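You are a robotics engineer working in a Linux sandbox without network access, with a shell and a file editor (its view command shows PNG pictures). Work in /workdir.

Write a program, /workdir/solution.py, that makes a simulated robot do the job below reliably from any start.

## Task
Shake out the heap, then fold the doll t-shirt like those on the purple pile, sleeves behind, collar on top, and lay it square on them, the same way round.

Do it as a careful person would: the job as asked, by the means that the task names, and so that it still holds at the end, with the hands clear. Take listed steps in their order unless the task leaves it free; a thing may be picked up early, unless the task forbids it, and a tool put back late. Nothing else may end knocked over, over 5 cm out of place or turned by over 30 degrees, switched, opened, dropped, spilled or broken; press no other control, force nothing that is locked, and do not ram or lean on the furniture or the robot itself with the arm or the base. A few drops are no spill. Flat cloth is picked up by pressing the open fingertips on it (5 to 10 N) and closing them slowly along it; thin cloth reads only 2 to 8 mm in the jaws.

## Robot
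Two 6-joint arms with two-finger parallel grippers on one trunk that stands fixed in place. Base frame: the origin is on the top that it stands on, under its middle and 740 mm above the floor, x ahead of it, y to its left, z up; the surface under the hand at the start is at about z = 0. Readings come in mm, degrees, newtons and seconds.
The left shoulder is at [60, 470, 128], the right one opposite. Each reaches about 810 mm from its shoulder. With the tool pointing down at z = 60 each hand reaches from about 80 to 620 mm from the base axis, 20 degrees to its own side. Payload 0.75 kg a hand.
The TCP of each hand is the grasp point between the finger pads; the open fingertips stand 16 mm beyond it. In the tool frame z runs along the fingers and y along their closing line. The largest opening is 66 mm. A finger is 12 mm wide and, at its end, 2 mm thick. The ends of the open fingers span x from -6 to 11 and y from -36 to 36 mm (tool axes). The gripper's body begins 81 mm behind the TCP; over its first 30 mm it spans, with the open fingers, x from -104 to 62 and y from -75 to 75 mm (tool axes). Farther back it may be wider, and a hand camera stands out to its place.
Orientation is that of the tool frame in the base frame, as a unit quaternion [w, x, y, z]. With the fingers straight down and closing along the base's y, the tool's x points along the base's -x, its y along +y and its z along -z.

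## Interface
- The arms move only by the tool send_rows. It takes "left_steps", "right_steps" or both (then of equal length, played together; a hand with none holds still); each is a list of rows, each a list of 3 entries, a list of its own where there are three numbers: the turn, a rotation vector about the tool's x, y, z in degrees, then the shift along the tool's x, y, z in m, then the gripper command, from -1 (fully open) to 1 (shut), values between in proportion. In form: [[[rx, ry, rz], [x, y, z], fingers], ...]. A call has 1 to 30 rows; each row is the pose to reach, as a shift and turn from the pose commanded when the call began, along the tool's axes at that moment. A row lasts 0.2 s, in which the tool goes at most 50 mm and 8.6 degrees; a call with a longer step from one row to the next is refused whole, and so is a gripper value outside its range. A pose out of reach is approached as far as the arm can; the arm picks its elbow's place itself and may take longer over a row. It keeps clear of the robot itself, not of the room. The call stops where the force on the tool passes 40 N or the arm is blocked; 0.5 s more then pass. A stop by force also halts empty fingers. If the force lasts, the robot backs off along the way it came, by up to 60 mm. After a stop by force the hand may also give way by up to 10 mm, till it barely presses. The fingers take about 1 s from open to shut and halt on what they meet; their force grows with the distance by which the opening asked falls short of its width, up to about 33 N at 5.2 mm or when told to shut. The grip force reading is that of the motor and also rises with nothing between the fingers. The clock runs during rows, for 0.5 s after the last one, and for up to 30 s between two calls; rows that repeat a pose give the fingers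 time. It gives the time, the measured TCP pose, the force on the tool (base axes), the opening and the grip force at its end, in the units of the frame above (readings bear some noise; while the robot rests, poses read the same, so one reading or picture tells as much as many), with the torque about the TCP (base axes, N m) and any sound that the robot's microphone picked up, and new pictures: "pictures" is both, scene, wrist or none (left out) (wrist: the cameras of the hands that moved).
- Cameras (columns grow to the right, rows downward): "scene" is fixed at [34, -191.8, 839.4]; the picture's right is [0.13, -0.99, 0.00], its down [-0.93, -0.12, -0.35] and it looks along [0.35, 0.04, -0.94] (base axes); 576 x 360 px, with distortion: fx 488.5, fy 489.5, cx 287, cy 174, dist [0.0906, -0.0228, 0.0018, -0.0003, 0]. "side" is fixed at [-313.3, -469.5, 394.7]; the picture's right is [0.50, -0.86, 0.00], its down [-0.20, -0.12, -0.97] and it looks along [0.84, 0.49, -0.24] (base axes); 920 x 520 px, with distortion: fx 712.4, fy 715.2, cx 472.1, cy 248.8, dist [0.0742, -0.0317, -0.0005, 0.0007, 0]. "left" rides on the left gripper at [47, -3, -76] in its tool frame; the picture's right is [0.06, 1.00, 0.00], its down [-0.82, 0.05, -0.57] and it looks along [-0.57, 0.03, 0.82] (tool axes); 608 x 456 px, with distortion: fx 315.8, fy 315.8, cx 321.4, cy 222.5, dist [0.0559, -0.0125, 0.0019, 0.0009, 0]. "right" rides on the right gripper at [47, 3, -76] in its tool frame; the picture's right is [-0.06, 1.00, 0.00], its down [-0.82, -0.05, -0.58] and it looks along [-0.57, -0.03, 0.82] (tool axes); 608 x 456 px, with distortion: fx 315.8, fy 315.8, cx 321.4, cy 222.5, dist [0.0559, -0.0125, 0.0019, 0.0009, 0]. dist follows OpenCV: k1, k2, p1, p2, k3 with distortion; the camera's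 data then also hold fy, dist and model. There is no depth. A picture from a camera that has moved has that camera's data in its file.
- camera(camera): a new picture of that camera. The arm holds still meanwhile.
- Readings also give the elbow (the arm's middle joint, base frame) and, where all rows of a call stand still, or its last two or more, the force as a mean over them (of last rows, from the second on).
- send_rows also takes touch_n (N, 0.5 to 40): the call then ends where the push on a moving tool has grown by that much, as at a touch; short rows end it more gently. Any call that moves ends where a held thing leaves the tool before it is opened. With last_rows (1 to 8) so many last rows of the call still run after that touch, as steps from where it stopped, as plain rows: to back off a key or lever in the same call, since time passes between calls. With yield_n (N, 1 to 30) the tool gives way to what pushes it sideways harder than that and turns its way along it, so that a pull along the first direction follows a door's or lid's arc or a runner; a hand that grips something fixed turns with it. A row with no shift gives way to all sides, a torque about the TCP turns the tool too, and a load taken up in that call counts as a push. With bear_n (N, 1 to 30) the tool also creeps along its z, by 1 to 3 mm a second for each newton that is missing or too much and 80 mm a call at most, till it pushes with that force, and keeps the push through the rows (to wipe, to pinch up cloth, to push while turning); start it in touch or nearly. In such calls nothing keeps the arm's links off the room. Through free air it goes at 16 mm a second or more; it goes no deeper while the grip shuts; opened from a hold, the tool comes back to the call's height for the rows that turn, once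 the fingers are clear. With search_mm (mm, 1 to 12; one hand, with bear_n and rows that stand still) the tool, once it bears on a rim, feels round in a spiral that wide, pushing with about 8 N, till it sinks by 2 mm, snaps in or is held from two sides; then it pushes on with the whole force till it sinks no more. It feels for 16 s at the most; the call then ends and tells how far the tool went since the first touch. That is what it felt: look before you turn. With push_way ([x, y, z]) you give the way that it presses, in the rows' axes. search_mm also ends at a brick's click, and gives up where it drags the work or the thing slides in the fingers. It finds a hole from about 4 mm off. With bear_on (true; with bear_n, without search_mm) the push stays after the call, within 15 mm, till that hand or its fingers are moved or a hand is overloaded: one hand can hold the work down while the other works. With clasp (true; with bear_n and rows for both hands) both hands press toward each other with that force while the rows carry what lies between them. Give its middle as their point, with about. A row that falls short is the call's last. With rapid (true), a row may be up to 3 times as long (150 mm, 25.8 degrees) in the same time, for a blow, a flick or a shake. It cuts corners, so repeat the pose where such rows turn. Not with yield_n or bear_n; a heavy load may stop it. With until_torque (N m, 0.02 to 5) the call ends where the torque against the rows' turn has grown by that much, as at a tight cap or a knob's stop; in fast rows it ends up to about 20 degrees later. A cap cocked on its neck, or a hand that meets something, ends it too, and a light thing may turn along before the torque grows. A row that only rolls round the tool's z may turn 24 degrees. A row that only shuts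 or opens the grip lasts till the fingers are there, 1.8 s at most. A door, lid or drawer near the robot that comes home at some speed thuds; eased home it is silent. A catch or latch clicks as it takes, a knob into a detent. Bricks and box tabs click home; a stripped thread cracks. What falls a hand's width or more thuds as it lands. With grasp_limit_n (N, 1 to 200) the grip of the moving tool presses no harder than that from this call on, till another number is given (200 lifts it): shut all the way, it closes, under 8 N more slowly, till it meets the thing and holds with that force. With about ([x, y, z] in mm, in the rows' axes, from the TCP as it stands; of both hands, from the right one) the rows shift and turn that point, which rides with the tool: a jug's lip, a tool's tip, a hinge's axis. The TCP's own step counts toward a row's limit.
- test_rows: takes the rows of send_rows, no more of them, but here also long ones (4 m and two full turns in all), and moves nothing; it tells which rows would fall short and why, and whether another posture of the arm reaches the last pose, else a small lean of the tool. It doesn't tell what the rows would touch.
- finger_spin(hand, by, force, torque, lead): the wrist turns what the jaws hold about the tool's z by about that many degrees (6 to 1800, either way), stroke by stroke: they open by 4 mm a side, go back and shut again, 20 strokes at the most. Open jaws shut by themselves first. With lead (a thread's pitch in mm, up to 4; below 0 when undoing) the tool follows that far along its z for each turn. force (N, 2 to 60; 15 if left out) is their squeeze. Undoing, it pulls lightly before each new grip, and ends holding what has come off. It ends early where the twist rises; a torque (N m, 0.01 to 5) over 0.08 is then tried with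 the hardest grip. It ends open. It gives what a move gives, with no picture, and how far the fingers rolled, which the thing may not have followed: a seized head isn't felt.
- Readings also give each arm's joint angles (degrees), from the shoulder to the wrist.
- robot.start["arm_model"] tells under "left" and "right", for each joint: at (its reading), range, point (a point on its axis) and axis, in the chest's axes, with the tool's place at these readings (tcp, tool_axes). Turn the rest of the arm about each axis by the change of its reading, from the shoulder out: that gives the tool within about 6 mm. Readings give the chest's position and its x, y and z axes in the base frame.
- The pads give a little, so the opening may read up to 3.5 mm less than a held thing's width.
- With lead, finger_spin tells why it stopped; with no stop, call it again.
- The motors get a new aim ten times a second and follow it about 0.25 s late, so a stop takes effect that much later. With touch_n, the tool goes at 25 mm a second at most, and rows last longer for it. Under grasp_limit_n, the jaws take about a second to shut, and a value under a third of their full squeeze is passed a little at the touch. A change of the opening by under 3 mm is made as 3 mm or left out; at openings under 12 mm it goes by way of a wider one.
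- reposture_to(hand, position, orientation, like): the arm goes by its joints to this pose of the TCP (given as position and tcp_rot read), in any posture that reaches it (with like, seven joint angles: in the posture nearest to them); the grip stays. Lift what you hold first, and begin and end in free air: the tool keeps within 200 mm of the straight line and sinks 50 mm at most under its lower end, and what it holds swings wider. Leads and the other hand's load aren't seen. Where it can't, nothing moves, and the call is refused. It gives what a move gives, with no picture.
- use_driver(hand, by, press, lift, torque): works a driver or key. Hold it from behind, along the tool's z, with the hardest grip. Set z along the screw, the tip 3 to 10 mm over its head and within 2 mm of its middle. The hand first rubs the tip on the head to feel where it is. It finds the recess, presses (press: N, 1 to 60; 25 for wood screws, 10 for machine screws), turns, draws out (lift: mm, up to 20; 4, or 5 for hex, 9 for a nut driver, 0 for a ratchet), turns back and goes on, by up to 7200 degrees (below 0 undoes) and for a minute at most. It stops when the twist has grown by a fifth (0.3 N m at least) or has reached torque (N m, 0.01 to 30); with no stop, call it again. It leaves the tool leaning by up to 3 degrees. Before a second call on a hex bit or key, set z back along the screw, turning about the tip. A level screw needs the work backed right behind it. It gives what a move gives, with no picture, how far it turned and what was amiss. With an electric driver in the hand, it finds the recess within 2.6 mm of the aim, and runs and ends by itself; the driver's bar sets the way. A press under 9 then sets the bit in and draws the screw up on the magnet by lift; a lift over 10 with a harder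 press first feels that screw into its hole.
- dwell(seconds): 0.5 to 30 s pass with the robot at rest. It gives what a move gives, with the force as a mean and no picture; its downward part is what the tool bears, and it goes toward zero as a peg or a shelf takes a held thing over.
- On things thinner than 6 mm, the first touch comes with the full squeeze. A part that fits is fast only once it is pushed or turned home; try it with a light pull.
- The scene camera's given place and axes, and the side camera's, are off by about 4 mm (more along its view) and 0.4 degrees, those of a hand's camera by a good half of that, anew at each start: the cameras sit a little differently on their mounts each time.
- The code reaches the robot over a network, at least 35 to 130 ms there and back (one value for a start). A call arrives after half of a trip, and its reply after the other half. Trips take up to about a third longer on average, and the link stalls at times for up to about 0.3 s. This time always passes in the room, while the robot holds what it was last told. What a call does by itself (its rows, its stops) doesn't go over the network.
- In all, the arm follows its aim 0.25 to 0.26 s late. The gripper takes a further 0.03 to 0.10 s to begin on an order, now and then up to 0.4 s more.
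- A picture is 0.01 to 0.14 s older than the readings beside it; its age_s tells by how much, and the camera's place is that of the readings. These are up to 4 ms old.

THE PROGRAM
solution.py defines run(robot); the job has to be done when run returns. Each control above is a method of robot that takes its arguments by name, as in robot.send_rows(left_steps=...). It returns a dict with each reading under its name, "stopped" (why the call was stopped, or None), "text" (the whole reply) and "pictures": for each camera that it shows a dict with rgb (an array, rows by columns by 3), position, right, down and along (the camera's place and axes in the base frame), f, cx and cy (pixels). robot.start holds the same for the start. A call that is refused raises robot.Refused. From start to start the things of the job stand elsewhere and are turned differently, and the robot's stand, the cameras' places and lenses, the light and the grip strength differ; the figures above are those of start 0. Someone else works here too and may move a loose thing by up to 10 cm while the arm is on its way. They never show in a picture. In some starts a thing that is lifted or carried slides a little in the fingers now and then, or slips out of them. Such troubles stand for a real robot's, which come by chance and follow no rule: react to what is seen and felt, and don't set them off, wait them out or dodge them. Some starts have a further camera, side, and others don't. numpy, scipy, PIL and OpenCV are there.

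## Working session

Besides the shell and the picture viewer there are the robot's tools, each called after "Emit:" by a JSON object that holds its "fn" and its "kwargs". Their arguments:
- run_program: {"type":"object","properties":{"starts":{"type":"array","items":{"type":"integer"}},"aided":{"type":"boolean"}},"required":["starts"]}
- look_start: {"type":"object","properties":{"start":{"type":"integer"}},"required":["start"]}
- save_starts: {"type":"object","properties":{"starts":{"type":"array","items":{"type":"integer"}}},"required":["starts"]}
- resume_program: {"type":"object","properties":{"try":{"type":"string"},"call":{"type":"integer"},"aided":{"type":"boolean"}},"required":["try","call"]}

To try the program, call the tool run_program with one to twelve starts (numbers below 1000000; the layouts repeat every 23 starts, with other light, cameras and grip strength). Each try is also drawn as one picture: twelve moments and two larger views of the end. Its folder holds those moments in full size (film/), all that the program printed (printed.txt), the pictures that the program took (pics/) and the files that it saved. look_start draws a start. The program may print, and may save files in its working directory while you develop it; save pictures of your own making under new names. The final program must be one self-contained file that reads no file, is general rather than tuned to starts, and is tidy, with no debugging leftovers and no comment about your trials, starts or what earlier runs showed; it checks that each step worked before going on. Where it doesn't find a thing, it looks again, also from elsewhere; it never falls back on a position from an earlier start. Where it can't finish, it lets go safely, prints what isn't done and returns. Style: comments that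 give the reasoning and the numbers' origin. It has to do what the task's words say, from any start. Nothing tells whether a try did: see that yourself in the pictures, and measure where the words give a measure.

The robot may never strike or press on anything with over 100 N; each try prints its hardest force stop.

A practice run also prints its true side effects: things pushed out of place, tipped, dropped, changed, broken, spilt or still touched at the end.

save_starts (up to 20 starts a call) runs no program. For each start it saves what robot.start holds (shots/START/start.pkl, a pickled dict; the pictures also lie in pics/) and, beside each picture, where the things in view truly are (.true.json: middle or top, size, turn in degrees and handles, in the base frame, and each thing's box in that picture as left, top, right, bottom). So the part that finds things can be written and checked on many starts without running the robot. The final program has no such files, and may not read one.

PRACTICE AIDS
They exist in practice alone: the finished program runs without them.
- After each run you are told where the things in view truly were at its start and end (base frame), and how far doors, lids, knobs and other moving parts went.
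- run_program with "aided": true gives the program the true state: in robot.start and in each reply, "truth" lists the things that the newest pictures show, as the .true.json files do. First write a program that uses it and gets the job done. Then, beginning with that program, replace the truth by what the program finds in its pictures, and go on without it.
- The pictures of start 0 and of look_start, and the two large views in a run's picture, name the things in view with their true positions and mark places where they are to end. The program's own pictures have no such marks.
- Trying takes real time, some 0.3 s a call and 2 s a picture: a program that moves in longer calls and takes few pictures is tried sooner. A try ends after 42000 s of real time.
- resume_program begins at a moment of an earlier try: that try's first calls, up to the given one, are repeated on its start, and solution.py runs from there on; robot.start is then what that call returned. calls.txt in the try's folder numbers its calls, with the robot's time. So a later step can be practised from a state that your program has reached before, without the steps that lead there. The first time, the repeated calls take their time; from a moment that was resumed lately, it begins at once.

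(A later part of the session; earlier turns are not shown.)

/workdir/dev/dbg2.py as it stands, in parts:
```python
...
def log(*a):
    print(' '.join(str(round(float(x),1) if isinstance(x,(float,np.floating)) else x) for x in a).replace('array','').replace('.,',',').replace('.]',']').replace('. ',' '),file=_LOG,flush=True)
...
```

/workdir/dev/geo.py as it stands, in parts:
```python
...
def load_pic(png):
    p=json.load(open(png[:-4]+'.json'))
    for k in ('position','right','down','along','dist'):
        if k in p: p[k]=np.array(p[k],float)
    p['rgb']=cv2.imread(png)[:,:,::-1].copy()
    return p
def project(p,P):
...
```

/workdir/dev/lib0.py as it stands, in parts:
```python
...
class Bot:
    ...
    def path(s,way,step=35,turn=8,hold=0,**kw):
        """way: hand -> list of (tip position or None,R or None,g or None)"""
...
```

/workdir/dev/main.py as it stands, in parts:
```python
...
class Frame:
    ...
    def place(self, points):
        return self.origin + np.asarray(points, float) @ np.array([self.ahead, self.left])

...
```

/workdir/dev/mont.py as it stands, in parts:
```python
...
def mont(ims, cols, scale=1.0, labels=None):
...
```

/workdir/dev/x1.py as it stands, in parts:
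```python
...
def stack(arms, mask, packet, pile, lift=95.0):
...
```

```bash
cd /workdir && sed -n 680,1020p dev/main.py
```

```text
    # The fingers close along the cuffs, roughly across the line between the ends; along it they catch the body too.
    closings = heading(ends[0] - ends[1]) + np.arange(90.0, 151.0, 10.0)
    take(arms, sight, {hand: grasp_options(hand, sight.mask, end, closings, radial(hand, end), 42.0) for hand, end in zip(HANDS, ends)})
    # One hand rises first, which draws its sleeve out of the heap without winding the body round the other.
    # At a height of 380 the shirt hangs free.
    left, right = (arms.pose[hand] for hand in HANDS)
    top = abreast((320, -45), 380, SPAN)
    carry(arms, {'right': [right.raised(70.0), abreast((360, -45), 250, 125)['right'], abreast((330, -45), 380, 125)['right'], top['right']],
                 'left': [left.raised(22.0), abreast((330, -45), 25, 70)['left'], abreast((330, -45), 115, 75)['left'], top['left']]})
    high = {hand: eased(hand, pose.raised(40.0)) for hand, pose in arms.pose.items()}
    carry(arms, together(high))
    carry(arms, {hand: [pose.raised(z) for z in (-100.0, -100.0, 0.0, 0.0) * 2 + (-40.0,)] for hand, pose in high.items()},
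          step=140, rapid=True, rest=2)
    rep(arms, 'shaken')
    # The hem touches down first and trails. The hands overshoot and come back, so that the yoke, which hangs over the
    # line between the cuffs, lands flat; the slack that this leaves is a pleat across the chest.
    way = [abreast((310, -70), 340, SPAN, part * SPREAD.angle, (12.0, 12.0)) for part in (0.33, 0.67)]
    way += [abreast(SPREAD.place([ahead, 0]), z, half, SPREAD.angle, (-4.0, 0.0))
            for ahead, z, half in ((-205, 300, SPAN), (-197, 230, SPAN), (8, 100, SPAN), (-95, 12, SPAN + 4))]
    carry(arms, together(*way))
    rep(arms, 'laid')
    let_go(arms, {'left': SPREAD.left, 'right': -SPREAD.left})


def smooth(arms, shirt):
    """One hand holds the collar down while the other wipes the hem away by the missing length and 24 mm for slip."""
    frame = shirt.frame
    holder = Pose(at(frame.place([-28.0, 0.0]), 10.0), frame.angle - 180.0, -31.0 * frame.ahead, 62.0)
    wiper = Pose(at(frame.place([32.0 - shirt.length, 0.0]), 10.0), frame.angle, 31.0 * frame.ahead, 62.0)
    pulls = np.arange(0.0, LENGTH - shirt.length + 30.0, 12.0)
    press_and_slide(arms, {'left': [holder] * len(pulls), 'right': [wiper.shifted(-pull * frame.ahead) for pull in pulls]})


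def spread(arms, pile):
    shake_out(arms, see_shirt(arms, pile, 3.0))
    frame = SPREAD
    for _ in range(3):
        sight, shirt = see_lying(arms, pile, frame, 3.0)
        if shirt.misfit > 7.0:
            break
        if shirt.length > LENGTH - 16.0:
            return sight, shirt
        smooth(arms, shirt)
        frame = shirt.frame
    raise Halt('the shirt does not lie flat')


# ---------------------------------------------------------------- folding the sides behind
# The creases' distance from the middle at shoulder and hem. The strip is then a little narrower than the pile, as its
# shoulders spread again in the last fold.
CREASE_TOP, CREASE_HEM = 75.0, 70.0


def tuck(arms, sight, shirt, side, top):
    """Fold one side (1 left, -1 right) under, by two pinches on the crease, closed across it.

    The pinches rise inward to the top, where side and sleeve hang free, then sink outward, so that this flap trails
    and comes to lie underneath. They end just beyond where they began, which draws the body flat.
    """
    frame = shirt.frame
    out = side * frame.left
    spots = {'left': (-42.0, side * CREASE_TOP), 'right': (18.0 - shirt.length, side * CREASE_HEM)}
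    grips = take(arms, sight, {hand: grasp_options(hand, sight.mask, frame.place(spots[hand]), [frame.angle + 90.0], facing, 40.0)
                               for hand, facing in zip(HANDS, (frame.angle - 180.0, frame.angle))})
    log(' from', frame.local(grips['left']), frame.local(grips['right']))
    held = dict(arms.pose)

    def station(outward, z, roll):  # the hands draw apart to keep the crease taut, and roll over with the fold
        return {hand: held[hand].but(tip=at(grips[hand] + arms.offset[hand] + apart * frame.ahead + outward * out, z),
                                     lean=held[hand].lean - roll * out)
                for hand, apart in zip(HANDS, (3.0, -3.0 - max(0.0, LENGTH - shirt.length)))}

    carry(arms, together(station(-30, 40, 0), station(-0.9 * top, 0.85 * top, 10), station(-top - 10, top, 25)), step=25)
    carry(arms, together(station(-0.8 * top, 0.85 * top, 30), station(-40, 58, 40), station(-10, 26, 45), station(4, 17, 45)), step=20)
    rep(arms, 'tucked')
    slip_off(arms, out)


def fold_sides(arms, pile, sight, shirt):
    # The sleeves reach 128 beyond the creases. The second lift stays that low, so that the first fold stays down.
    for side, top, height, left in ((-1, 140.0, 5.0, HALF_WIDTH), (1, 125.0, 8.0, CREASE_HEM)):
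        tuck(arms, sight, shirt, side, top)
        sight, shirt = see_lying(arms, pile, shirt.frame, height, left, CREASE_HEM)
        widest = (side * shirt.frame.local(outline(sight.mask))[:, 1]).max()
        log(' widest', widest)
        if shirt.misfit > 7.0 or widest > HALF_WIDTH:
            raise Halt('a side did not fold under')
    return shirt


# Where the strip lies for the last fold: along the robot's front, with room for the pile behind its hem, and with both
# hands in reach of its waist all the way over the pile.
RUNWAY = Frame((656.0, 12.0), 27.0)


def turn_strip(arms, pile, shirt):
    """Slide the strip to the runway with a hand on each end; lifted, its folds would open."""
    frames = {part: shirt.frame.toward(RUNWAY, part) for part in np.linspace(0.0, 1.0, 22)}
    # The hands draw 14 mm apart on the way, which keeps the strip straight.
    press_and_slide(arms, {hand: [Pose(at(frame.place([ahead + part * apart, 0.0]), z), frame.angle + turn, NIL, 30.0) for part, frame in frames.items()]
                           for hand, ahead, apart, z, turn in (('left', -62.0, 7.0, 18.0, -90.0), ('right', -280.0, -7.0, 12.0, 90.0))})
    sight, shirt = see_lying(arms, pile, RUNWAY, 8.0, CREASE_HEM, CREASE_HEM)
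    if shirt.misfit > 7.0:
        raise Halt('the strip came apart')
    return sight, shirt


# ---------------------------------------------------------------- pushing the pile
# The open fingers push on one of the pile's sides: the fold, the right, the collar or the left. It then moves square
# to that side and follows wide bends. Places are complex numbers here, and angles radians.
PUSH_WAYS = np.exp(1j * np.radians([0.0, 85.0, 180.0, -85.0]))  # the sides taper by 5 degrees toward the fold
PUSH_EDGES = np.array([82.0, 78.0, 87.0, 78.0])  # from the middle to where the fingers touch
PILE_RIM = np.array([a + 1j * b for a in (-80.0, 0.0, 80.0) for b in (-80.0, 0.0, 80.0)])
PUSH_PRICES = np.array([140.0, 120.0, 200.0, 120.0])  # in mm of way; the fingers can miss the collar's points
# In a bend the push has to act (radius of gyration)^2 / (bend's radius) off the middle: 42 mm at this radius. The
# fingers stand 35 mm to each side of the hand, which then goes 20 mm off the middle.
TIGHTEST, OFF_CENTRE = 190.0, 20.0
PUSH_HEIGHT = 7.0  # under the middle of the lowest shirt


def swept(spot, angle, shift, turn):
    """Where a steady motion, with its shift in the pile's own axes, takes the pile."""
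    return spot + shift * np.sinc(turn / (2 * np.pi)) * np.exp(1j * (angle + turn / 2)), angle + turn


def pushed(pile, shift, turn):
    spot, angle = swept(complex(*pile.origin), np.radians(pile.angle), shift, turn)
    return Frame((spot.real, spot.imag), np.degrees(angle))


def side_of(shift):
    return np.round(np.angle(shift) / (np.pi / 2)).astype(int) % 4


def push_price(shift, turn):
    """Bends, and sideways drift, which is not followed, count extra."""
    own = shift / PUSH_WAYS[side_of(shift)]
    bend = TIGHTEST * turn / np.maximum(own.real, 1.0)
    return np.where(np.abs(bend) < 1.01, PUSH_PRICES[side_of(shift)] + own.real + 60.0 * bend ** 2 + 1.5 * own.imag ** 2, np.inf)


def hindrance(free, spot, angle, shift, turn):
    """A further price where pile or fingers come near something, or the hand has to work close to the wall."""
    def space(points):
        return sample(free, np.stack([points.real, points.imag], -1))

    parts = np.linspace(0.0, 1.0, 7)[:, None]
    spots, angles = swept(spot, angle, parts * shift, parts * turn)
    rim = space(spots + np.exp(1j * angles) * PILE_RIM[:, None, None]).min(0)
    side = side_of(shift)
    fingers = spots[0] - np.exp(1j * angles[0]) * PUSH_WAYS[side] * (PUSH_EDGES[side] + 35.0 + np.array([[-40j], [40j]]))
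    squeeze = (np.minimum(rim[[0, -1]].min(0), 18.0) - rim.min(0), 8.0 - rim[-1], 12.0 - space(fingers).min(0),
               200.0 - np.abs(fingers.mean(0) - complex(*SHOULDER['right'][:2])))
    return 30.0 * np.maximum(squeeze, 0.0).sum(0) + 0.05 * np.maximum(0.0, SIDE_WALL + 100.0 - fingers.imag.mean(0)) ** 2


def plan_push(free, pile, goal, slack):
    """The first push (shift, turn) of the cheapest series of up to three that ends well within slack of the goal."""
    side, length, bend = (a.ravel() for a in np.meshgrid(range(4), np.geomspace(25.0, 320.0, 16), np.linspace(-1.0, 1.0, 9)))
    shift, turn = PUSH_WAYS[side] * length, bend * length / TIGHTEST
    start, end = ((complex(*frame.origin), np.radians(frame.angle)) for frame in (pile, goal))
    # The first push is one of these or none, the last one of these or a small miss, and the middle one joins the two.
    misses = np.array([a.ravel() for a in np.meshgrid(*[np.linspace(-0.5, 0.5, 5)] * 3)])
    firsts = np.append(push_price(shift, turn) + hindrance(free, *start, shift, turn), 0.0)
    lasts = np.append(push_price(shift, turn) + hindrance(free, *swept(*end, -shift, -turn), shift, turn), np.where((misses ** 2).sum(0) < 0.4, 300.0 * (misses ** 2).sum(0), np.inf))
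    misses *= np.array(slack)[:, None]
    a, alpha = swept(*start, np.append(shift, 0.0), np.append(turn, 0.0))
    b, beta = swept(*end, np.append(-shift, misses[0] + 1j * misses[1]), np.append(-turn, np.radians(misses[2])))
    middle_turn = beta - alpha[:, None]
    middle = (b - a[:, None]) / swept(0.0, alpha[:, None], 1.0, middle_turn)[0]
    prices = firsts[:, None] + push_price(middle, middle_turn) + lasts
    i, j = np.unravel_index(np.argsort(prices, axis=None)[:6000], prices.shape)
    prices = prices[i, j] + hindrance(free, a[i], alpha[i], middle[i, j], middle_turn[i, j])
    i, j = i[prices.argmin()], j[prices.argmin()]
    log('  plan', prices.min(), [(int(side_of(s)), int(abs(s)), int(np.degrees(t))) for s, t in ([(shift[i], turn[i])] if i < len(shift) else []) + [(middle[i, j], middle_turn[i, j])] + ([(shift[j], turn[j])] if j < len(shift) else [])])
    return (shift[i], turn[i]) if i < len(shift) else (middle[i, j], middle_turn[i, j])


def pusher(pile, side, bend, gap, flip):
    """The right hand at a side of the pile. The fingers' faces stand upright, so that they meet all its shirts and wedge
    under none; by the wall the hand has to lean over the pile, and then stands farther off."""
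    angle = pile.angle + np.degrees(np.angle(PUSH_WAYS[side]))
    way = Frame(pile.origin, angle)
    for tilt in np.arange(10.0, -31.0, -2.5):
        stand_off = gap and max(gap + 0.5 * min(tilt, 0.0), 24.0 - 0.3 * tilt)
        back = PUSH_EDGES[side] + stand_off + (11.0 if flip % 360 else 6.0)  # the fingertips' faces, as specified
        pose = Pose(at(way.place([-back, -OFF_CENTRE * bend]), PUSH_HEIGHT), angle + flip, tilt * way.ahead, WIDEST)
        if room('right', pose) > 4 and strain('right', pose) == 0:
            break
    return pose


def push(arms, pile, shift, turn, top):
    """One push on a pile of this height. False where the hand came down on top of it or was stopped."""
    side, bend = int(side_of(shift)), np.clip(TIGHTEST * turn / abs(shift), -1.0, 1.0)
    parts = np.linspace(0.0, 1.0, int(max(abs(shift) / 20.0, abs(np.degrees(turn)) / 4.0)) + 2)
    frames = [pushed(pile, part * shift, part * turn) for part in parts]

    def way(flip):
        return [pusher(frames[0], side, bend, 38.0, flip)] + [pusher(frame, side, bend, 0.0, flip) for frame in frames]

    def awkwardness(flip):  # the hand may face the pile or away from it
        poses = way(flip)
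        twist = max(abs(pose.yaw - radial('right', pose.tip)) for pose in poses)
        upright = sum(10.0 - pose.lean @ unit(pose.yaw - flip) for pose in (poses[0], poses[-1]))
        return 0.1 * twist + 5.0 * max(0.0, twist - 145.0) + 3.0 * max(0.0, -room('right', poses[0])) + upright

    flip = min((0.0, 180.0, -180.0), key=awkwardness)
    first, *poses = way(flip)
    arms.move({'right': [first.raised(top + 45.0), first.raised(top)]})
    done = arms.attempt({'right': [first.raised(arms.lag('right')[2] + 2.0)]}, step=20) and arms.measured('right').tip[2] < 20.0
    log(' down', arms.measured('right').tip - first.tip)
    # The arm sinks by some 5 mm once it moves sideways, and sags and trails differently along the way. Its friction
    # changes sides as the joints reverse, so only a part of each new lag is taken up.
    trim = at(NIL, arms.lag('right')[2] + 7.0)
    for leg in np.array_split(np.arange(len(poses)), len(poses) // 4 + 1):
        done = done and arms.attempt({'right': [poses[k].but(tip=poses[k].tip + trim) for k in leg]}, step=25)
        trim += [0.4, 0.4, 0.7] * (arms.lag('right') - trim)
        log('  e', arms.measured('right').tip - poses[leg[-1]].tip, np.linalg.norm(arms.reading['right_contact_force']))
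    log('   tilt', first.lean @ unit(first.yaw - flip), 'flip', flip)
    clear = arms.pose['right'].shifted(-18.0 * unit(arms.pose['right'].yaw - flip))
    arms.move({'right': [clear, clear.raised(top + 30.0)]}, step=30)
    return done


def bring(arms, pile, look, goal, slack, taken=NOTHING):
    """Push the pile, round the cells that are taken, till it is seen within slack (ahead, left, angle) of the goal."""
    x, y = GRID[..., 0], GRID[..., 1]
    free = depth_map(~(taken | (y < SIDE_WALL) | (x > BACK_WALL) | (np.hypot(x, y) < MAST_FOOT)
                       | (np.linalg.norm(GRID - SHOULDER['right'][:2], axis=-1) < BASE_PLATE)))
    hidden = depth_map(taken) > -12.0  # seen at the pile's height, things on the table shift by up to 12 mm
    offset, twist = arms.offset['right'], 0.0  # from the pile as it is seen to the pile as the hand meets it
    for patience in (1.0, 1.0, 1.0, 1.0, 1.2, 1.4, 1.6, 1.8, 2.0):
        if np.linalg.norm(goal.miss(pile) / slack) < patience:
            log('BROUGHT', patience, goal.miss(pile), arms.reading['time'])
            return pile
        shift, turn = plan_push(free, pile, goal, slack)
        done = push(arms, Frame(pile.origin + offset, pile.angle + twist), shift, turn, look.face + 18.0)
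        aim = pushed(pile, shift, turn)
        pile = see_pile(arms, look, aim, hidden)
        log('  off', aim.miss(pile), 'with', offset, twist)
        if done:  # what this push fell short by is allowed for in the next
            way = unit(aim.angle + np.degrees(np.angle(shift)))
            offset = offset + np.clip(0.7 * (aim.origin - pile.origin) @ way, -8.0, 8.0) * way
            twist += np.clip(0.6 * wrap(aim.angle - pile.angle), -4.0, 4.0)
    raise Halt('the pile could not be pushed into place')


# ---------------------------------------------------------------- the last fold, onto the pile
WAIST = -183.0  # the last crease: a folded shirt's length from the collar, and the fold's round
FOLD_END = -73.0  # where the pinches end on the pile; the fold bulges 15 beyond them
RIDGE = 122.0  # high enough to draw the hem up over the pile's edge rather than against it, and keep its end trailing


def halve_onto(arms, sight, shirt, pile):
    """Lift the strip at the waist and draw it over the pile: the hem half trails underneath, the collar half on top."""
    edge = shirt.frame.local(outline(sight.mask))
    band = edge[np.abs(edge[:, 0] - WAIST) < 10.0][:, 1]
    waist = Frame(shirt.frame.place([WAIST, (band.min() + band.max()) / 2]), shirt.frame.angle)
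    # The pinches are near the edges, so that the crease stays straight, but far enough in to hold the flaps as well.
    # The left hand leans, and touches with its outer corner.
    half = max(np.ptp(band) / 2, 68.0)
    options = {hand: grasp_options(hand, sight.mask, waist.place([0.0, left]), [waist.angle], waist.angle - 90.0, 52.0)
               for hand, left in zip(HANDS, (half - 27.0, 21.0 - half))}
    grips = take(arms, sight, options, FOUR_PLIES, 8.0, {'left': -7.0 * waist.left, 'right': 7.0 * waist.left})
    grips, held = {hand: waist.local(grip) for hand, grip in grips.items()}, dict(arms.pose)
    log(' band', band.min(), band.max(), 'grips', grips['left'], grips['right'])

    def station(part, z, most=0.0):
        # The hands come into line with the pile early, so that the cloth has time to follow. They roll back as far as
        # the mast allows, to lay the pinched ridge down.
        ahead, left, angle = pile.miss(waist)
        astray = max(0.0, 1.0 - 2.0 * part)
        now = Frame(pile.place([ahead + part * (FOLD_END - ahead), astray * left]), pile.angle + astray * angle)
        turn = Frame(NIL, now.angle - waist.angle)
        poses = {}
        for hand, pose in held.items():
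            tip = at(now.place(grips[hand]) + arms.offset[hand], z)
            rolled = [eased(hand, Pose(tip, pose.yaw + turn.angle, turn.place(pose.lean) + roll * now.ahead, 0.0))
                      for roll in np.arange(most, -25.0, -4.0)]
            poses[hand] = next((pose for pose in rolled if room(hand, pose) > 5 and strain(hand, pose) == 0), rolled[-1])
        return poses

    def go(*stations):
        carry(arms, arms.allowing(together(*stations)), step=22)
        log('  at', [(arms.measured(hand).tip - stations[-1][hand].tip, arms.width(hand)) for hand in HANDS])

    # The pinches have gathered some cloth sideways too; 7 mm outward each makes the crease taut.
    grips = {hand: grips[hand] + [0.0, outward] for hand, outward in zip(HANDS, (7.0, -7.0))}
    carry(arms, together(station(0.04, 50.0)), step=22)
    go(station(0.22, 0.8 * RIDGE))
    go(station(0.45, RIDGE))
    snap(arms)
    go(station(0.75, RIDGE))
    snap(arms)
    # The trailing cloth may take the top shirt along. Its fold end still shows beyond the hands.
    view = View(arms.picture('scene'), PILE.face, hidden=pile.local(GRID)[..., 0] > -40.0)
    rear, print_rear = (side[-2:] + mirrored(side[-2:]) for side in (FOLDED_SIDE, PRINT_SIDE))
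    moved, misfit = fit_near([(top_face(view, view.cloth), view.known, [(-45.0, 74.0)] + rear + [(-45.0, -74.0)]),
                              (view.orange, view.known, print_rear)], pile, 35.0, 6.0)
    log('MID', pile.miss(moved), misfit)
    truths(arms, ' rel', pile)
    if misfit < 3.6:
        pile = Frame(pile.place([min(pile.miss(moved)[0], 0.0), 0.0]), pile.angle)
    go(station(0.86, 88.0, 16.0), station(0.94, 60.0, 24.0))
    go(station(1.0, 55.0, 24.0))
    rep(arms, 'dragged')
    log(' roll', [round(p.lean @ pile.ahead) for p in arms.pose.values()], 'ends', [pile.local(arms.measured(hand).tip[:2] - arms.offset[hand]) for hand in HANDS])
    snap(arms)
    let_go(arms, {hand: -0.7 * pile.ahead for hand in HANDS})
    return pile


def run(robot):
    arms = Arms(robot)
    try:
        pile = see_pile(arms, PILE)
        sight, shirt = turn_strip(arms, pile, fold_sides(arms, pile, *spread(arms, pile)))
        snap(arms)
        hidden = depth_map(sight.mask) > -12.0
        home = see_pile(arms, PILE, pile, hidden)
        stage = Frame(shirt.frame.place([-shirt.length - 114.0, 0.0]), shirt.frame.angle)
        pile = bring(arms, home, PILE, stage, (22.0, 16.0, 8.0), sight.mask)
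        pile = halve_onto(arms, sight, shirt, pile)
        look = learn_look(arms, pile)
        truths(arms, 'LAID')
        snap(arms)
        bring(arms, pile, look, home, (16.0, 16.0, 8.0))
        park(arms, aloft=True)
        snap(arms, 'scene')
        truths(arms, 'END')
        snap(arms)
    except Halt as why:
        print('Not done:', why)
        log('HALT', why)
        release(arms, 60.0)
```

```bash
cd /workdir && cat dev/dbg2.py dev/mk.py dev/laid.py dev/cat.sh dev/e_halve.py dev/e_halve2.py dev/e_var.py; ls runs | tail -30; ls dev
```

```text
np.set_printoptions(precision=0,suppress=True,linewidth=220)
_LOG=open('log.txt','w')
def log(*a):
    print(' '.join(str(round(float(x),1) if isinstance(x,(float,np.floating)) else x) for x in a).replace('array','').replace('.,',',').replace('.]',']').replace('. ',' '),file=_LOG,flush=True)
def things(A):
    T=A.reading.get('truth') or []
    return T.get('things',T) if isinstance(T,dict) else T
def truths(A,tag,rel=None):
    T=things(A)
    P=sorted([t for t in T if 'folded' in t['name']],key=lambda t:-t['centre'][2]); P=[Frame(t['centre'][:2],t['yaw']+90) for t in P]
    if tag==' rel':
        if rel is not None and P: log('  true rel',[rel.miss(p) for p in P])
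        return
    for t in T:
        if 'purple' in t['name']:
            if tag=='LOOK': log(tag,'oc',np.array(t['own_corners']).astype(int).tolist(),'neck',np.array(t['neck']).astype(int).tolist(),'open',t['lies_open']*100,'top',t['top_z'])
            elif P:
                f=P[0]; L=lambda q:np.c_[f.local(np.array(q)[:,:2]),np.array(q)[:,2]].round().astype(int).tolist()
                log(tag,'pile',f.origin,f.angle,'lower',[f.miss(p) for p in P[1:]],'corners',L(t['corners']),'oc',L(t['own_corners']),'neck',L([t['neck']]),'centre',L([t['centre']]),'top',t['top_z'],{k:v for k,v in t.items() if k not in('name','centre','corners','top_z','own_corners','neck','box')})
            else: log(tag,t)
def rep(A,tag,hands=('left','right')):
    s=f"{tag} t={A.reading['time']:.1f}"
    for h in hands:
        p=A.measured(h).tip; s+=f" | {h[0]} {p.round().astype(int)} e={(p-A.pose[h].tip).round().astype(int)} w={A.width(h)}"
    log(s)
def snap(A,cam='side'):
    if cam in A.robot.start['pictures']: A.picture(cam)
def note(reply):
    for l in reply['text'].split('\n'):
        if l.strip() and not l.startswith(('time','left_','right_','chest','pictures','left joints','right joints','stops so')): log('   TEXT',l[:60],np.array(reply.get('right_contact_force',0)),np.array(reply.get('right_position',0)))
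def audit(A,rows):
    n=len(next(iter(rows.values())))
    P=[{h:rows[h][k] if h in rows else A.pose[h] for h in HANDS} for k in range(n)]
    c=[clearance(p['left'],p['right']) for p in P]; k=int(np.argmin(c))
    if c[k]<20: log('   NEAR',c[k],P[k]['left'].tip,P[k]['right'].tip)
    for h in rows:
        for name,f,lim in (('STRAIN',lambda p:strain(h,p),3),('ROOM',lambda p:-room(h,p),-2),('ROLL',lambda p:abs(wrist_angles(h,p)[1]),155)):
            p=max(rows[h],key=f)
            if f(p)>lim: log('   '+name,h,f(p),p.tip,p.yaw,p.lean)
PILES=[(313,-485,22),(398,-467,-22),(263,-432,6),(301,-444,8),(339,-481,-14),(325,-430,-2),(392,-432,-15),(437,-415,38),(375,-488,-17),(410,-411,29),(377,-479,-22),(390,-464,-21),(347,-470,11),(430,-455,25),(405,-473,-30),(336,-401,6),(386,-427,-27),(312,-421,-8),(418,-426,10),(444,-480,28),(371,-375,-20),(393,-377,-19),(307,-406,24)]
import sys,re,ast
s=open('/workdir/dev/main.py').read()
if sys.argv[1]=='dev': s=s.replace('#DEBUG\n',open('/workdir/dev/dbg2.py').read())
else: s=''.join(l for l in s.replace('\n#DEBUG\n','').splitlines(True) if not re.match(r'\s*(log|rep|snap|audit|note|truths)\(',l))
for extra in sys.argv[2:]: s+='\n\n'+open(f'/workdir/dev/{extra}.py').read()
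ast.parse(s); open('/workdir/solution.py','w').write(s); print(len(s.splitlines()),'lines')
import sys,re,numpy as np
sys.path.insert(0,'/workdir/dev')
run=sys.argv[1]
def U(a): return np.array([np.cos(np.radians(a)),np.sin(np.radians(a))])
for s in sys.argv[2].split(','):
    L=open(f'/workdir/runs/{run}_start{s}/log.txt').read().split('\n')
    k=[i for i,l in enumerate(L) if l.startswith('MID')]
    if not k: print(s,'-'); continue
    k=k[0]; nums=lambda l:[float(x) for x in re.findall(r'-?\d+\.?\d*',l)]
    j=max(i for i in range(k) if L[i].startswith('PILE')); p=nums(L[j]); r=nums(L[k+1]) if 'true rel' in L[k+1] else nums(L[j+1])
    a=p[2]; o=np.array(p[:2])+r[0]*U(a)+r[1]*U(a+90); a+=r[2]
    l=[l for l in L if l.startswith('LAID')][0]
    if "{'name'" in l:
        t=eval(l[5:]); f=lambda q:((np.array(q)[:,:2]-o)@np.array([U(a),U(a+90)]).T).round().astype(int).tolist()
        c=sorted(f(t['corners']),key=lambda q:(q[0]>0,q[1])); out=f"corners {c} neck {f([t['neck']])} centre {f([t['centre']])}"
    else: out=l[l.index('corners'):l.index(' top')]
    print(s,'rel',r[:3],out.replace(' ',''),'|',[x for x in L if x.startswith('BROUGHT')][0][11:-5],[x for x in L if x.startswith(' band')][0].replace('  ',' '))
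sed -E "s/np.float64//g; s/([0-9]\.[0-9])[0-9]+/\1/g; s/ +/ /g; s/\[ /[/g; s/, /,/g; s/\{'.*//; s/\(\[/[/g; s/\]\)/]/g" $1 | grep -vE "^(LOOK|STACK)" | tr '\n' ';' | sed -E 's/; ?(plan|pinch|MID|END|LAID|dragged|grasp)/\n\1/g' | cut -c1-${2:-420}
def snap(A):
    try: A.picture('side')
    except Exception as e: pass
def run(robot):
    arms=Arms(robot); arms.pose={'left':PARK['left'],'right':eased('right',ALOFT)}
    try:
        pile=Frame(RUNWAY.place([-338-114.,0]),27)
        sight,shirt=see_lying(arms,pile,RUNWAY,8.0,CREASE_HEM,CREASE_HEM)
        shirt=shirt._replace(frame=Frame(shirt.frame.origin,25.5))
        pile=see_pile(arms,PILE,pile,depth_map(sight.mask)>-12)
        pile=halve_onto(arms,sight,shirt,pile)
        look=learn_look(arms,pile)
        truths(arms,'LAID'); truths(arms,' rel',pile)
        snap(arms)
        bring(arms,pile,look,Frame((398,-457),-22),(16.,16.,8.))
        park(arms,aloft=True); arms.picture('scene'); truths(arms,'END'); snap(arms)
    except Halt as why:
        log('HALT',why); release(arms,60.)
def snap(A):
    try: A.picture('side')
    except Exception as e: pass
def run(robot):
    arms=Arms(robot); arms.pose={'left':PARK['left'],'right':eased('right',ALOFT)}
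    try:
        pile=Frame(RUNWAY.place([-338-114.,0]),27)
        sight,shirt=see_lying(arms,pile,RUNWAY,8.0,CREASE_HEM,CREASE_HEM)
        shirt=shirt._replace(frame=Frame(shirt.frame.origin,25.5))
        pile=see_pile(arms,PILE,pile,depth_map(sight.mask)>-12)
        pile=halve_onto(arms,sight,shirt,pile)
        look=learn_look(arms,pile)
        truths(arms,'LAID'); truths(arms,' rel',pile)
        snap(arms)
    except Halt as why:
        log('HALT',why); release(arms,60.)
_run=run
def run(robot):
    global RIDGE
    RIDGE=(104.0,122.0)[int(abs(robot.start['pictures']['scene']['position'][0])*10)%2]
    log('RIDGE',RIDGE)
    _run(robot)
031_start15
031_start152
031_start25
032_start103
032_start110
032_start113
032_start114
032_start115
032_start116
032_start118
032_start119
032_start121
032_start122
032_start125
032_start15
033_start118
034_start118
035_start118
036_start106
036_start111
036_start117
036_start120
036_start123
036_start124
036_start131
036_start132
036_start136
036_start137
036_start138
036_start139
a27.py
build.sh
cat.sh
cmp.py
core.py
core_old.py
cover.py
dbg.py
dbg2.py
dry.py
dryall.sh
e1.py
e2.py
e3.py
e4.py
e5.py
e6.py
e7.py
e8.py
e9.py
e_halve.py
e_halve2.py
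e_var.py
ends.py
f1.py
f3.py
f4.py
f7.py
f8.py
f9.py
fake.py
geo.py
job.py
job_014.py
laid.py
lib0.py
list.py
looks.py
main.py
main_031.py
main_032.py
main_036.py
mk.py
mont.py
p1.py
push.py
sheet.py
show.py
sides.py
stages.py
t1.py
t2.py
t3.py
t4.py
t5.py
tail.py
x1.py
x2.py
x3.py
x4.py
x5.py
x6.py
x7.py
x8.py
x9.py
```

```bash
cd /workdir && for s in 106 111 136 123 132; do echo "== $s"; grep -A40 -E "^BROUGHT" runs/036_start$s/log.txt | awk '/^BROUGHT/{n++} n==1' | sed '/^LAID/,$d' | grep -v STACK | sed -E "s/np.float64//g; s/ +/ /g; s/\[ /[/g; s/, /,/g; s/\(\[/[/g; s/\]\)/]/g" | tr '\n' ';' ; echo; done; python3 dev/laid.py 036 106,111,120,131,136,138,117,123,124,132,139,137 | cut -c1-200; cat dev/ends.py dev/sides.py dev/cmp.py
```

```text
== 106
BROUGHT 1.2 [-5 -6 -3] 173.2; grasp [('left',[473,-33],-62,[19,-35]),('right',[514,-111],-62,[-7,13])]; offset right [-0 -0] 98.0;pinch t=185.8 | l [474 -40 10] e=[1 0 7] w=8.2 | r [517 -110 6] e=[5 4 7] w=8.0; miss [[2,2],[3,1]]; band -68.3 67.2 grips [2 41] [3 -48]; at [([-2,-2,-7],7.2),([2,3,4],7.5)]; at [([2,0,6],5.0),([-2,-1,6],7.5)]; at [([1,0,13],5.0),([3,-0,4],7.5)];MID [-1 -1 0] 2.1; true rel [[0,-1,0],[6,-3,1]]; at [([7,0,6],5.0),([1,-0,6],7.5)]; at [([21,3,10],5.2),([3,0,1],7.5)];dragged t=196.2 | l [184 -198 65] e=[25 6 3] w=5.2 | r [210 -286 56] e=[4 8 -2] w=7.5; roll [12,6] ends [[-51,42],[-67,-55]];
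== 111
BROUGHT 1.0 [3 -1 1] 159.8; grasp [('left',[461,-28],-63,[18,-36]),('right',[503,-111],-63,[-5,9])]; offset right [-6 -8] 99.5;pinch t=182.4 | l [458 -34 13] e=[2 2 7] w=6.1 | r [501 -114 5] e=[-1 2 7] w=6.8; miss [[1,-1],[4,4]]; band -69.1 72.2 grips [0 43] [5 -48]; at [([-1,0,-8],6.1),([3,-1,4],6.5)]; at [([1,-1,-1],6.1),([-1,1,4],6.5)]; at [([1,1,17],6.1),([1,-1,4],6.5)];MID [-1 -1 -2] 2.4; true rel [[-6,-2,1],[1,-4,-1]]; at [([4,-0,1],5.8),([-0,0,5],6.5)]; at [([6,-1,-5],6.5),([1,2,2],6.8)];dragged t=192.6 | l [152 -191 50] e=[7 5 -18] w=6.5 | r [199 -279 57] e=[-2 2 -1] w=6.8; roll [4,7] ends [[-68,46],[-65,-53]];
== 136
BROUGHT 1.0 [10 -5 -2] 153.4; grasp [('left',[463,-34],-64,[18,-36]),('right',[503,-115],-64,[-7,13])]; offset right [-4 -10] 98.9;pinch t=166.1 | l [453 -50 17] e=[-7 -4 7] w=6.3 | r [504 -122 6] e=[0 1 7] w=8.4; miss [[-6,-4],[5,3]]; band -69.5 69.1 grips [-7 41] [6 -48]; at [([-3,1,-7],2.9),([1,2,4],7.8)]; at [([-0,0,1],2.9),([1,-3,4],7.8)]; at [([-0,1,14],2.9),([2,-1,4],7.8)];MID [-1 -0 1] 2.7; true rel [[-5,-3,1],[-0,-6,1]]; at [([6,1,2],3.0),([1,1,4],7.8)]; at [([4,0,-0],3.0),([2,-0,0],7.9)];dragged t=175.5 | l [156 -194 55] e=[6 8 -13] w=3.0 | r [207 -280 55] e=[1 3 -1] w=7.9; roll [8,8] ends [[-76,46],[-66,-55]];
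== 123
BROUGHT 1.0 [8 -11 -5] 148.3; grasp [('left',[461,-34],-64,[17,-36]),('right',[500,-116],-64,[-6,14])]; offset right [8 -6] 99.7;pinch t=161.2 | l [464 -36 9] e=[-1 5 7] w=4.4 | r [508 -117 4] e=[1 0 7] w=7.3; miss [[2,1],[0,4]];pinch t=169.4 | l [469 -41 9] e=[-1 5 7] w=7.7; miss [[7,-4]]; band -67.3 71.6 grips [4 36] [3 -45]; at [([-3,-0,-5],7.2),([-1,-1,4],7.0)]; at [([2,1,1],7.2),([1,0,3],7.0)]; at [([-1,-2,10],7.2),([1,-1,5],7.0)];MID [-1 1 0] 2.3; true rel [[7,-5,1],[11,-6,2]]; at [([1,4,6],7.2),([1,1,6],6.9)]; at [([4,0,0],7.3),([3,2,0],7.0)];dragged t=178.4 | l [167 -188 55] e=[-1 12 -12] w=7.3 | r [204 -278 55] e=[1 3 -1] w=7.0; roll [12,8] ends [[-65,42],[-67,-51]];
== 132
BROUGHT 1.0 [14 -3 0] 162.8; grasp [('left',[461,-35],-64,[17,-36]),('right',[500,-114],-64,[-7,14])]; offset right [2 -10] 98.4;pinch t=175.9 | l [470 -32 12] e=[2 0 7] w=6.5 | r [504 -119 3] e=[2 3 7] w=6.5; miss [[5,5],[2,5]]; band -70.1 66.6 grips [7 43] [4 -44]; at [([-2,1,-6],3.8),([3,0,3],6.3)]; at [([1,0,-3],3.8),([1,-1,5],6.3)]; at [([0,-0,18],3.8),([-1,2,5],6.3)];MID [-1 1 0] 2.5; true rel [[-1,-6,0],[4,-8,1]]; at [([1,1,-1],3.6),([-0,1,3],6.3)]; at [([2,0,-0],3.8),([1,0,1],6.3)];dragged t=185.8 | l [169 -172 55] e=[0 5 -15] w=3.8 | r [208 -272 56] e=[0 4 -3] w=6.3; roll [12,8] ends [[-64,49],[-67,-51]];
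106 rel [0.0, -1.0, 0.0] corners[[-83,-64],[-57,61],[81,-102],[84,78]]neck[[93,-36]]centre[[8,-14]] |  [-5 -6 -3]   band -68.3 67.2 grips [ 2 41] [ 3 -48]
111 rel [-6.0, -2.0, 1.0] corners[[-85,-65],[-82,54],[73,-97],[73,70]]neck[[83,-22]]centre[[-4,-10]] |  [ 3 -1  1]   band -69.1 72.2 grips [ 0 43] [ 5 -48]
120 rel [-3.0, -3.0, 0.0] corners[[-82,-74],[-87,54],[83,-73],[61,93]]neck[[83,2]]centre[[-6,1]] |  [-2  3  2]   band -70.3 64.8 grips [ 1 40] [ 4 -45]
131 rel [-8.0, -8.0, 2.0] corners[[-89,-61],[-61,69],[56,-98],[88,75]]neck[[88,-8]]centre[[2,-6]] |  [ 1 -7 -7]   band -80.1 68.8 grips [-1 46] [ 5 -52]
136 rel [-5.0, -3.0, 1.0] corners[[-80,-79],[-82,65],[74,-97],[69,90]]neck[[90,-18]]centre[[-3,-3]] |  [10 -5 -2]   band -69.5 69.1 grips [-7 41] [ 6 -48]
138 rel [7.0, -0.0, 0.0] corners[[-93,-69],[-92,68],[67,-102],[63,77]]neck[[80,-8]]centre[[-13,-10]] |  [12 -0 -1]   band -68.3 74.9 grips [ 3 41] [ 3 -50]
117 rel [0.0, -2.0, 1.0] corners[[-82,-77],[-100,46],[82,-77],[47,88]]neck[[76,7]]centre[[-17,-4]] |  [ 0 -0 -1]   band -66.3 68.0 grips [-5 23] [ 2 -45]
123 rel [7.0, -5.0, 1.0] corners[[-87,-64],[-71,59],[66,-105],[67,74]]neck[[86,-34]]centre[[-5,-13]] |  [  8 -11  -5]   band -67.3 71.6 grips [ 4 36] [ 3 -45]
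124 rel [-10.0, -3.0, 0.0] corners[[-81,-63],[-77,63],[84,-77],[78,74]]neck[[90,-2]]centre[[-2,-1]] |  [10 -0  2]   band -72.3 60.1 grips [-2 41] [ 6 -45]
132 rel [-1.0, -6.0, 0.0] corners[[-86,-70],[-84,56],[81,-95],[88,54]]neck[[92,-29]]centre[[-4,-7]] |  [14 -3  0]   band -70.1 66.6 grips [ 7 43] [ 4 -44]
139 rel [1.0, -3.0, 0.0] corners[[-90,-64],[-79,60],[65,-99],[70,82]]neck[[86,-13]]centre[[-5,-7]] |  [ 5 -4 -2]   band -69.2 67.7 grips [ 4 40] [ 2 -45]
137 rel [-3.0, -1.0, 0.0] corners[[-87,-65],[-88,57],[87,-72],[70,79]]neck[[87,3]]centre[[-8,-3]] |  [ 9 -3 -7]   band -65.4 67.6 grips [ 1 36] [ 5 -45]
"""ends.py run starts [which: laid|end] : the stack by the scene camera, rectified at z=55, and cropped side pictures"""
import sys,glob,re
sys.path.insert(0,'/workdir/dev')
from geo import *; from mont import mont
from fake import S
run=sys.argv[1]; which=sys.argv[3]; cam=sys.argv[4]; cols=int(sys.argv[5]); res=float(sys.argv[6]) if len(sys.argv)>6 else .8
ims=[];lab=[]
for s in sys.argv[2].split(','):
    d=f'/workdir/runs/{run}_start{s}'
    fs=sorted(glob.glob(d+f'/pics/*_{cam}.png')); sc=sorted(glob.glob(d+'/pics/*_scene.png'))
    L=open(d+'/log.txt').read().split('\n'); k=[i for i,l in enumerate(L) if l.startswith('STACK')]
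    if not fs or not k: continue
    after=sum(l.startswith('PILE') for l in L[k[0]:])
    # index of the scene picture after laying
    n=sum(1 for l in L[k[0]:] if l.startswith('  plan'))
    ref=sc[-1]
    if which=='laid':
        ref=sc[-1-n-(1 if any(l.startswith('END') for l in L) and run>='036' else 0)]
    num=int(ref.split('/')[-1][:3])
    pic=load_pic(ref); v=S['View'](pic,50.); th=S['purple_things'](v)
    if not th: continue
    c=S['GRID'][th[0]].mean(0)
    if cam=='scene':
        im=ortho(pic,c[0]-135,c[0]+135,c[1]-135,c[1]+135,52,res)[:,:,::-1]
    else:
        f=[f for f in fs if int(f.split('/')[-1][:3])>=num]
        if not f: continue
        p=load_pic(f[0]); u,w=project(p,np.array([c[0],c[1],35.])); D=np.linalg.norm(p['position']-[c[0],c[1],35]); r=135*p['f']/D
        M=np.array([[2*r/(270/res),0,u-r],[0,2*r/(270/res),w-.7*r]])
        im=cv2.warpAffine(p['rgb'],M,(int(270/res),int(190/res)),flags=cv2.INTER_CUBIC|cv2.WARP_INVERSE_MAP)[:,:,::-1]
    ims.append((255*(im/255.)**.7).astype(np.uint8)); lab.append(s)
cv2.imwrite('/workdir/view/'+(sys.argv[7] if len(sys.argv)>7 else 'a')+'.png',mont(ims,cols,1,lab))
"""sides.py run starts idx-list centre radius cols px : crops of side pictures round a point"""
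import sys,glob
sys.path.insert(0,'/workdir/dev')
from geo import *; from mont import mont
run=sys.argv[1]; idx=[int(k) for k in sys.argv[3].split(',')]; c=np.array(eval(sys.argv[4]),float); R=float(sys.argv[5]); cols=int(sys.argv[6]); W=int(sys.argv[7])
ims=[];lab=[]
for s in sys.argv[2].split(','):
    fs=sorted(glob.glob(f'/workdir/runs/{run}_start{s}/pics/*_side.png'))
    for k in idx:
        if not -len(fs)<=k<len(fs): ims.append(np.zeros((4,4,3),np.uint8)); lab.append(''); continue
        p=load_pic(fs[k]); u,w=project(p,c); r=R*p['f']/np.linalg.norm(p['position']-c)
        M=np.array([[2*r/W,0,u-r],[0,2*r/W,w-.72*r]])
        im=cv2.warpAffine(p['rgb'],M,(W,int(W*.72)),flags=cv2.INTER_CUBIC|cv2.WARP_INVERSE_MAP)[:,:,::-1]
        ims.append((255*(im/255.)**.7).astype(np.uint8)); lab.append(s+':'+fs[k].split('/')[-1][:3])
cv2.imwrite('/workdir/view/a.png',mont(ims,cols,1,lab))
"""cmp.py 'run:start:idx,...' cols res : scene pictures in the shirt's own axes (collar up), with +-80 lines"""
import sys,glob
sys.path.insert(0,'/workdir/dev')
from geo import *; from mont import mont
from fake import S
items=sys.argv[1].split(','); cols=int(sys.argv[2]); res=float(sys.argv[3]); W=float(sys.argv[4]) if len(sys.argv)>4 else 120
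ims=[];lab=[]
for it in items:
    run,s,k=it.split(':'); pic=load_pic(sorted(glob.glob(f'/workdir/runs/{run}_start{s}/pics/*_scene.png'))[int(k)])
    v=S['View'](pic,6.); G=S['GRID']; m=[b for b in S['purple_things'](v) if G[b].mean(0)[1]>-230][0]; P=G[m]; c=P.mean(0)
    w,e=np.linalg.eigh(np.cov(P.T)); d=e[:,1]*np.sign(e[:,1]@[1,1]); F=S['Frame'](c,S['heading'](d))
    a,b=np.meshgrid(np.arange(200,-200,-res),np.arange(W,-W,-res),indexing='ij')
    uv=project(pic,np.dstack([F.place(np.stack([a,b],-1)),np.full(a.shape,6.)])).astype(np.float32)
    im=cv2.remap(pic['rgb'],uv[...,0],uv[...,1],cv2.INTER_CUBIC)[:,:,::-1]; im=(255*(im/255.)**.7).astype(np.uint8).copy()
    for y in (-80,80): im[::6,int((W-y)/res)]=(0,255,0)
    L=F.local(P); print(it,[int(np.ptp(L[np.abs(L[:,0]-x)<6,1])) for x in (120,60,0,-60,-120,-155) if (np.abs(L[:,0]-x)<6).any()],end='; ')
    ims.append(im); lab.append(it)
cv2.imwrite('/workdir/view/a.png',mont(ims,cols,1,lab))
```

```bash
cd /workdir && ls runs/036_start106/pics | tr '\n' ' '; python3 dev/sides.py 036 106,111,123,132 1,2,3,4 "(290,-180,60)" 230 4 380
```

```text
000_left.json 000_left.png 000_right.json 000_right.png 000_scene.json 000_scene.png 000_side.json 000_side.png 002_scene.json 002_scene.png 004_scene.json 004_scene.png 006_left.json 006_left.png 007_right.json 007_right.png 024_scene.json 024_scene.png 029_scene.json 029_scene.png 031_left.json 031_left.png 032_right.json 032_right.png 046_scene.json 046_scene.png 048_left.json 048_left.png 049_right.json 049_right.png 063_scene.json 063_scene.png 069_scene.json 069_scene.png 070_side.json 070_side.png 072_scene.json 072_scene.png 081_scene.json 081_scene.png 088_scene.json 088_scene.png 095_scene.json 095_scene.png 105_scene.json 105_scene.png 107_right.json 107_right.png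 117_side.json 117_side.png 119_side.json 119_side.png 120_scene.json 120_scene.png 123_side.json 123_side.png 126_scene.json 126_scene.png 127_side.json 127_side.png 135_scene.json 135_scene.png 146_scene.json 146_scene.png 152_scene.json 152_scene.png 158_scene.json 158_scene.png 160_scene.json 160_scene.png 161_side.json 161_side.png 
```

View /workdir/view/a.png

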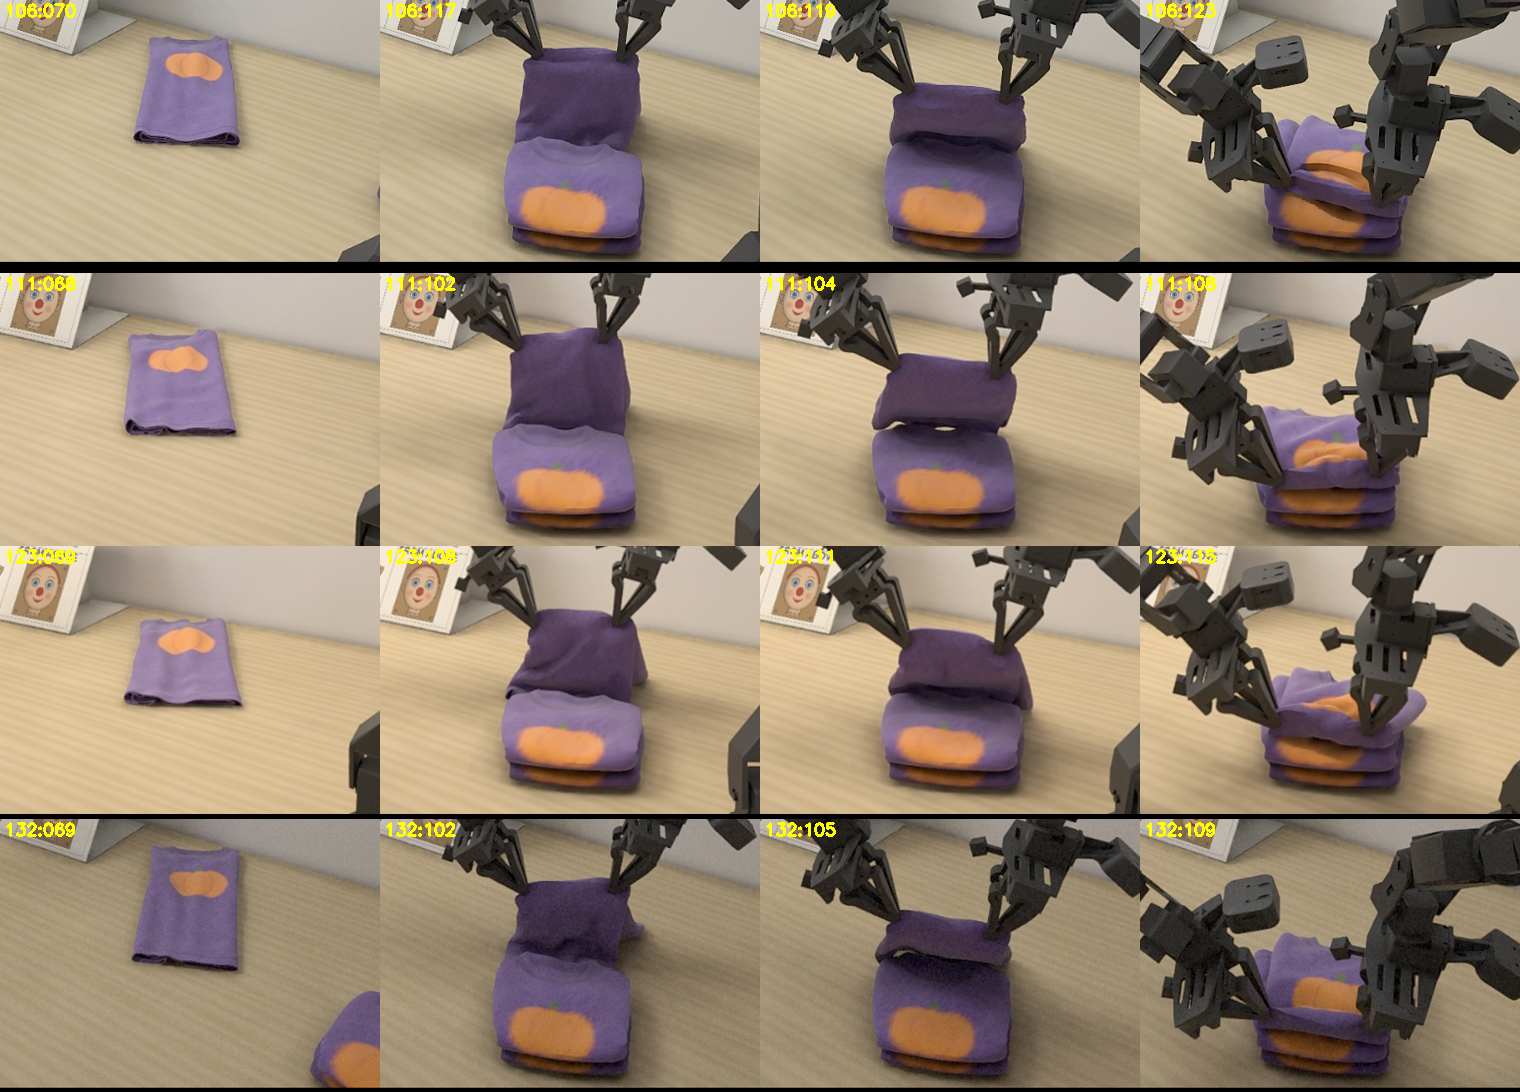

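```bash
cd /workdir && cat > dev/lay3.py <<'EOF'
"""lay3.py run starts res : strip before the waist pinch | MID | laid, in the pile's axes (collar up)"""
import sys,glob,re,json
sys.path.insert(0,'/workdir/dev')
from geo import *; from mont import mont
from fake import S
run=sys.argv[1]; res=float(sys.argv[3]); cols=int(sys.argv[4]) if len(sys.argv)>4 else 12
which=sys.argv[5] if len(sys.argv)>5 else '012'
ims=[];lab=[]
for s in sys.argv[2].split(','):
    d=f'/workdir/runs/{run}_start{s}'; sc=sorted(glob.glob(d+'/pics/*_scene.png'))
    L=open(d+'/log.txt').read().split('\n'); k=[i for i,l in enumerate(L) if l.startswith('STACK')]
    if not k: continue
    n=sum(1 for l in L[k[0]:] if l.startswith('  plan')); i=len(sc)-1-n-(1 if any(l.startswith('END') for l in L) else 0)
    m=[j for j,l in enumerate(L) if l.startswith('MID')][0]; j=max(j for j in range(m) if L[j].startswith('PILE'))
    p=[float(x) for x in re.findall(r'-?\d+\.?\d*',L[j])]; F=S['Frame'](p[:2],p[2])
    for w,(f,z,a0,a1) in enumerate(((sc[i-2],6,470,90),(sc[i-1],10,330,-50),(sc[i],52,190,-190))):
        if str(w) not in which: continue
        if which=='2': a0,a1=125,-125
        pic=load_pic(f); a,b=np.meshgrid(np.arange(a0,a1,-res),np.arange(125,-125,-res),indexing='ij')
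        uv=project(pic,np.dstack([F.place(np.stack([a,b],-1)),np.full(a.shape,float(z))])).astype(np.float32)
        im=cv2.remap(pic['rgb'],uv[...,0],uv[...,1],cv2.INTER_CUBIC)[:,:,::-1]; im=(255*(im/255.)**.7).astype(np.uint8).copy()
        for y in (-80,0,80): im[::6,int((125-y)/res)]=(0,255,0)
        if w==2:
            for x in (-88,88): im[int((a0-x)/res),::6]=(0,255,0)
        ims.append(im); lab.append(s)
cv2.imwrite('/workdir/view/a.png',mont(ims,cols,1,lab))
EOF
python3 dev/lay3.py 036 106,111,123,132,136,139,124,137,120 1.25 9
```

```text
(no output)
```

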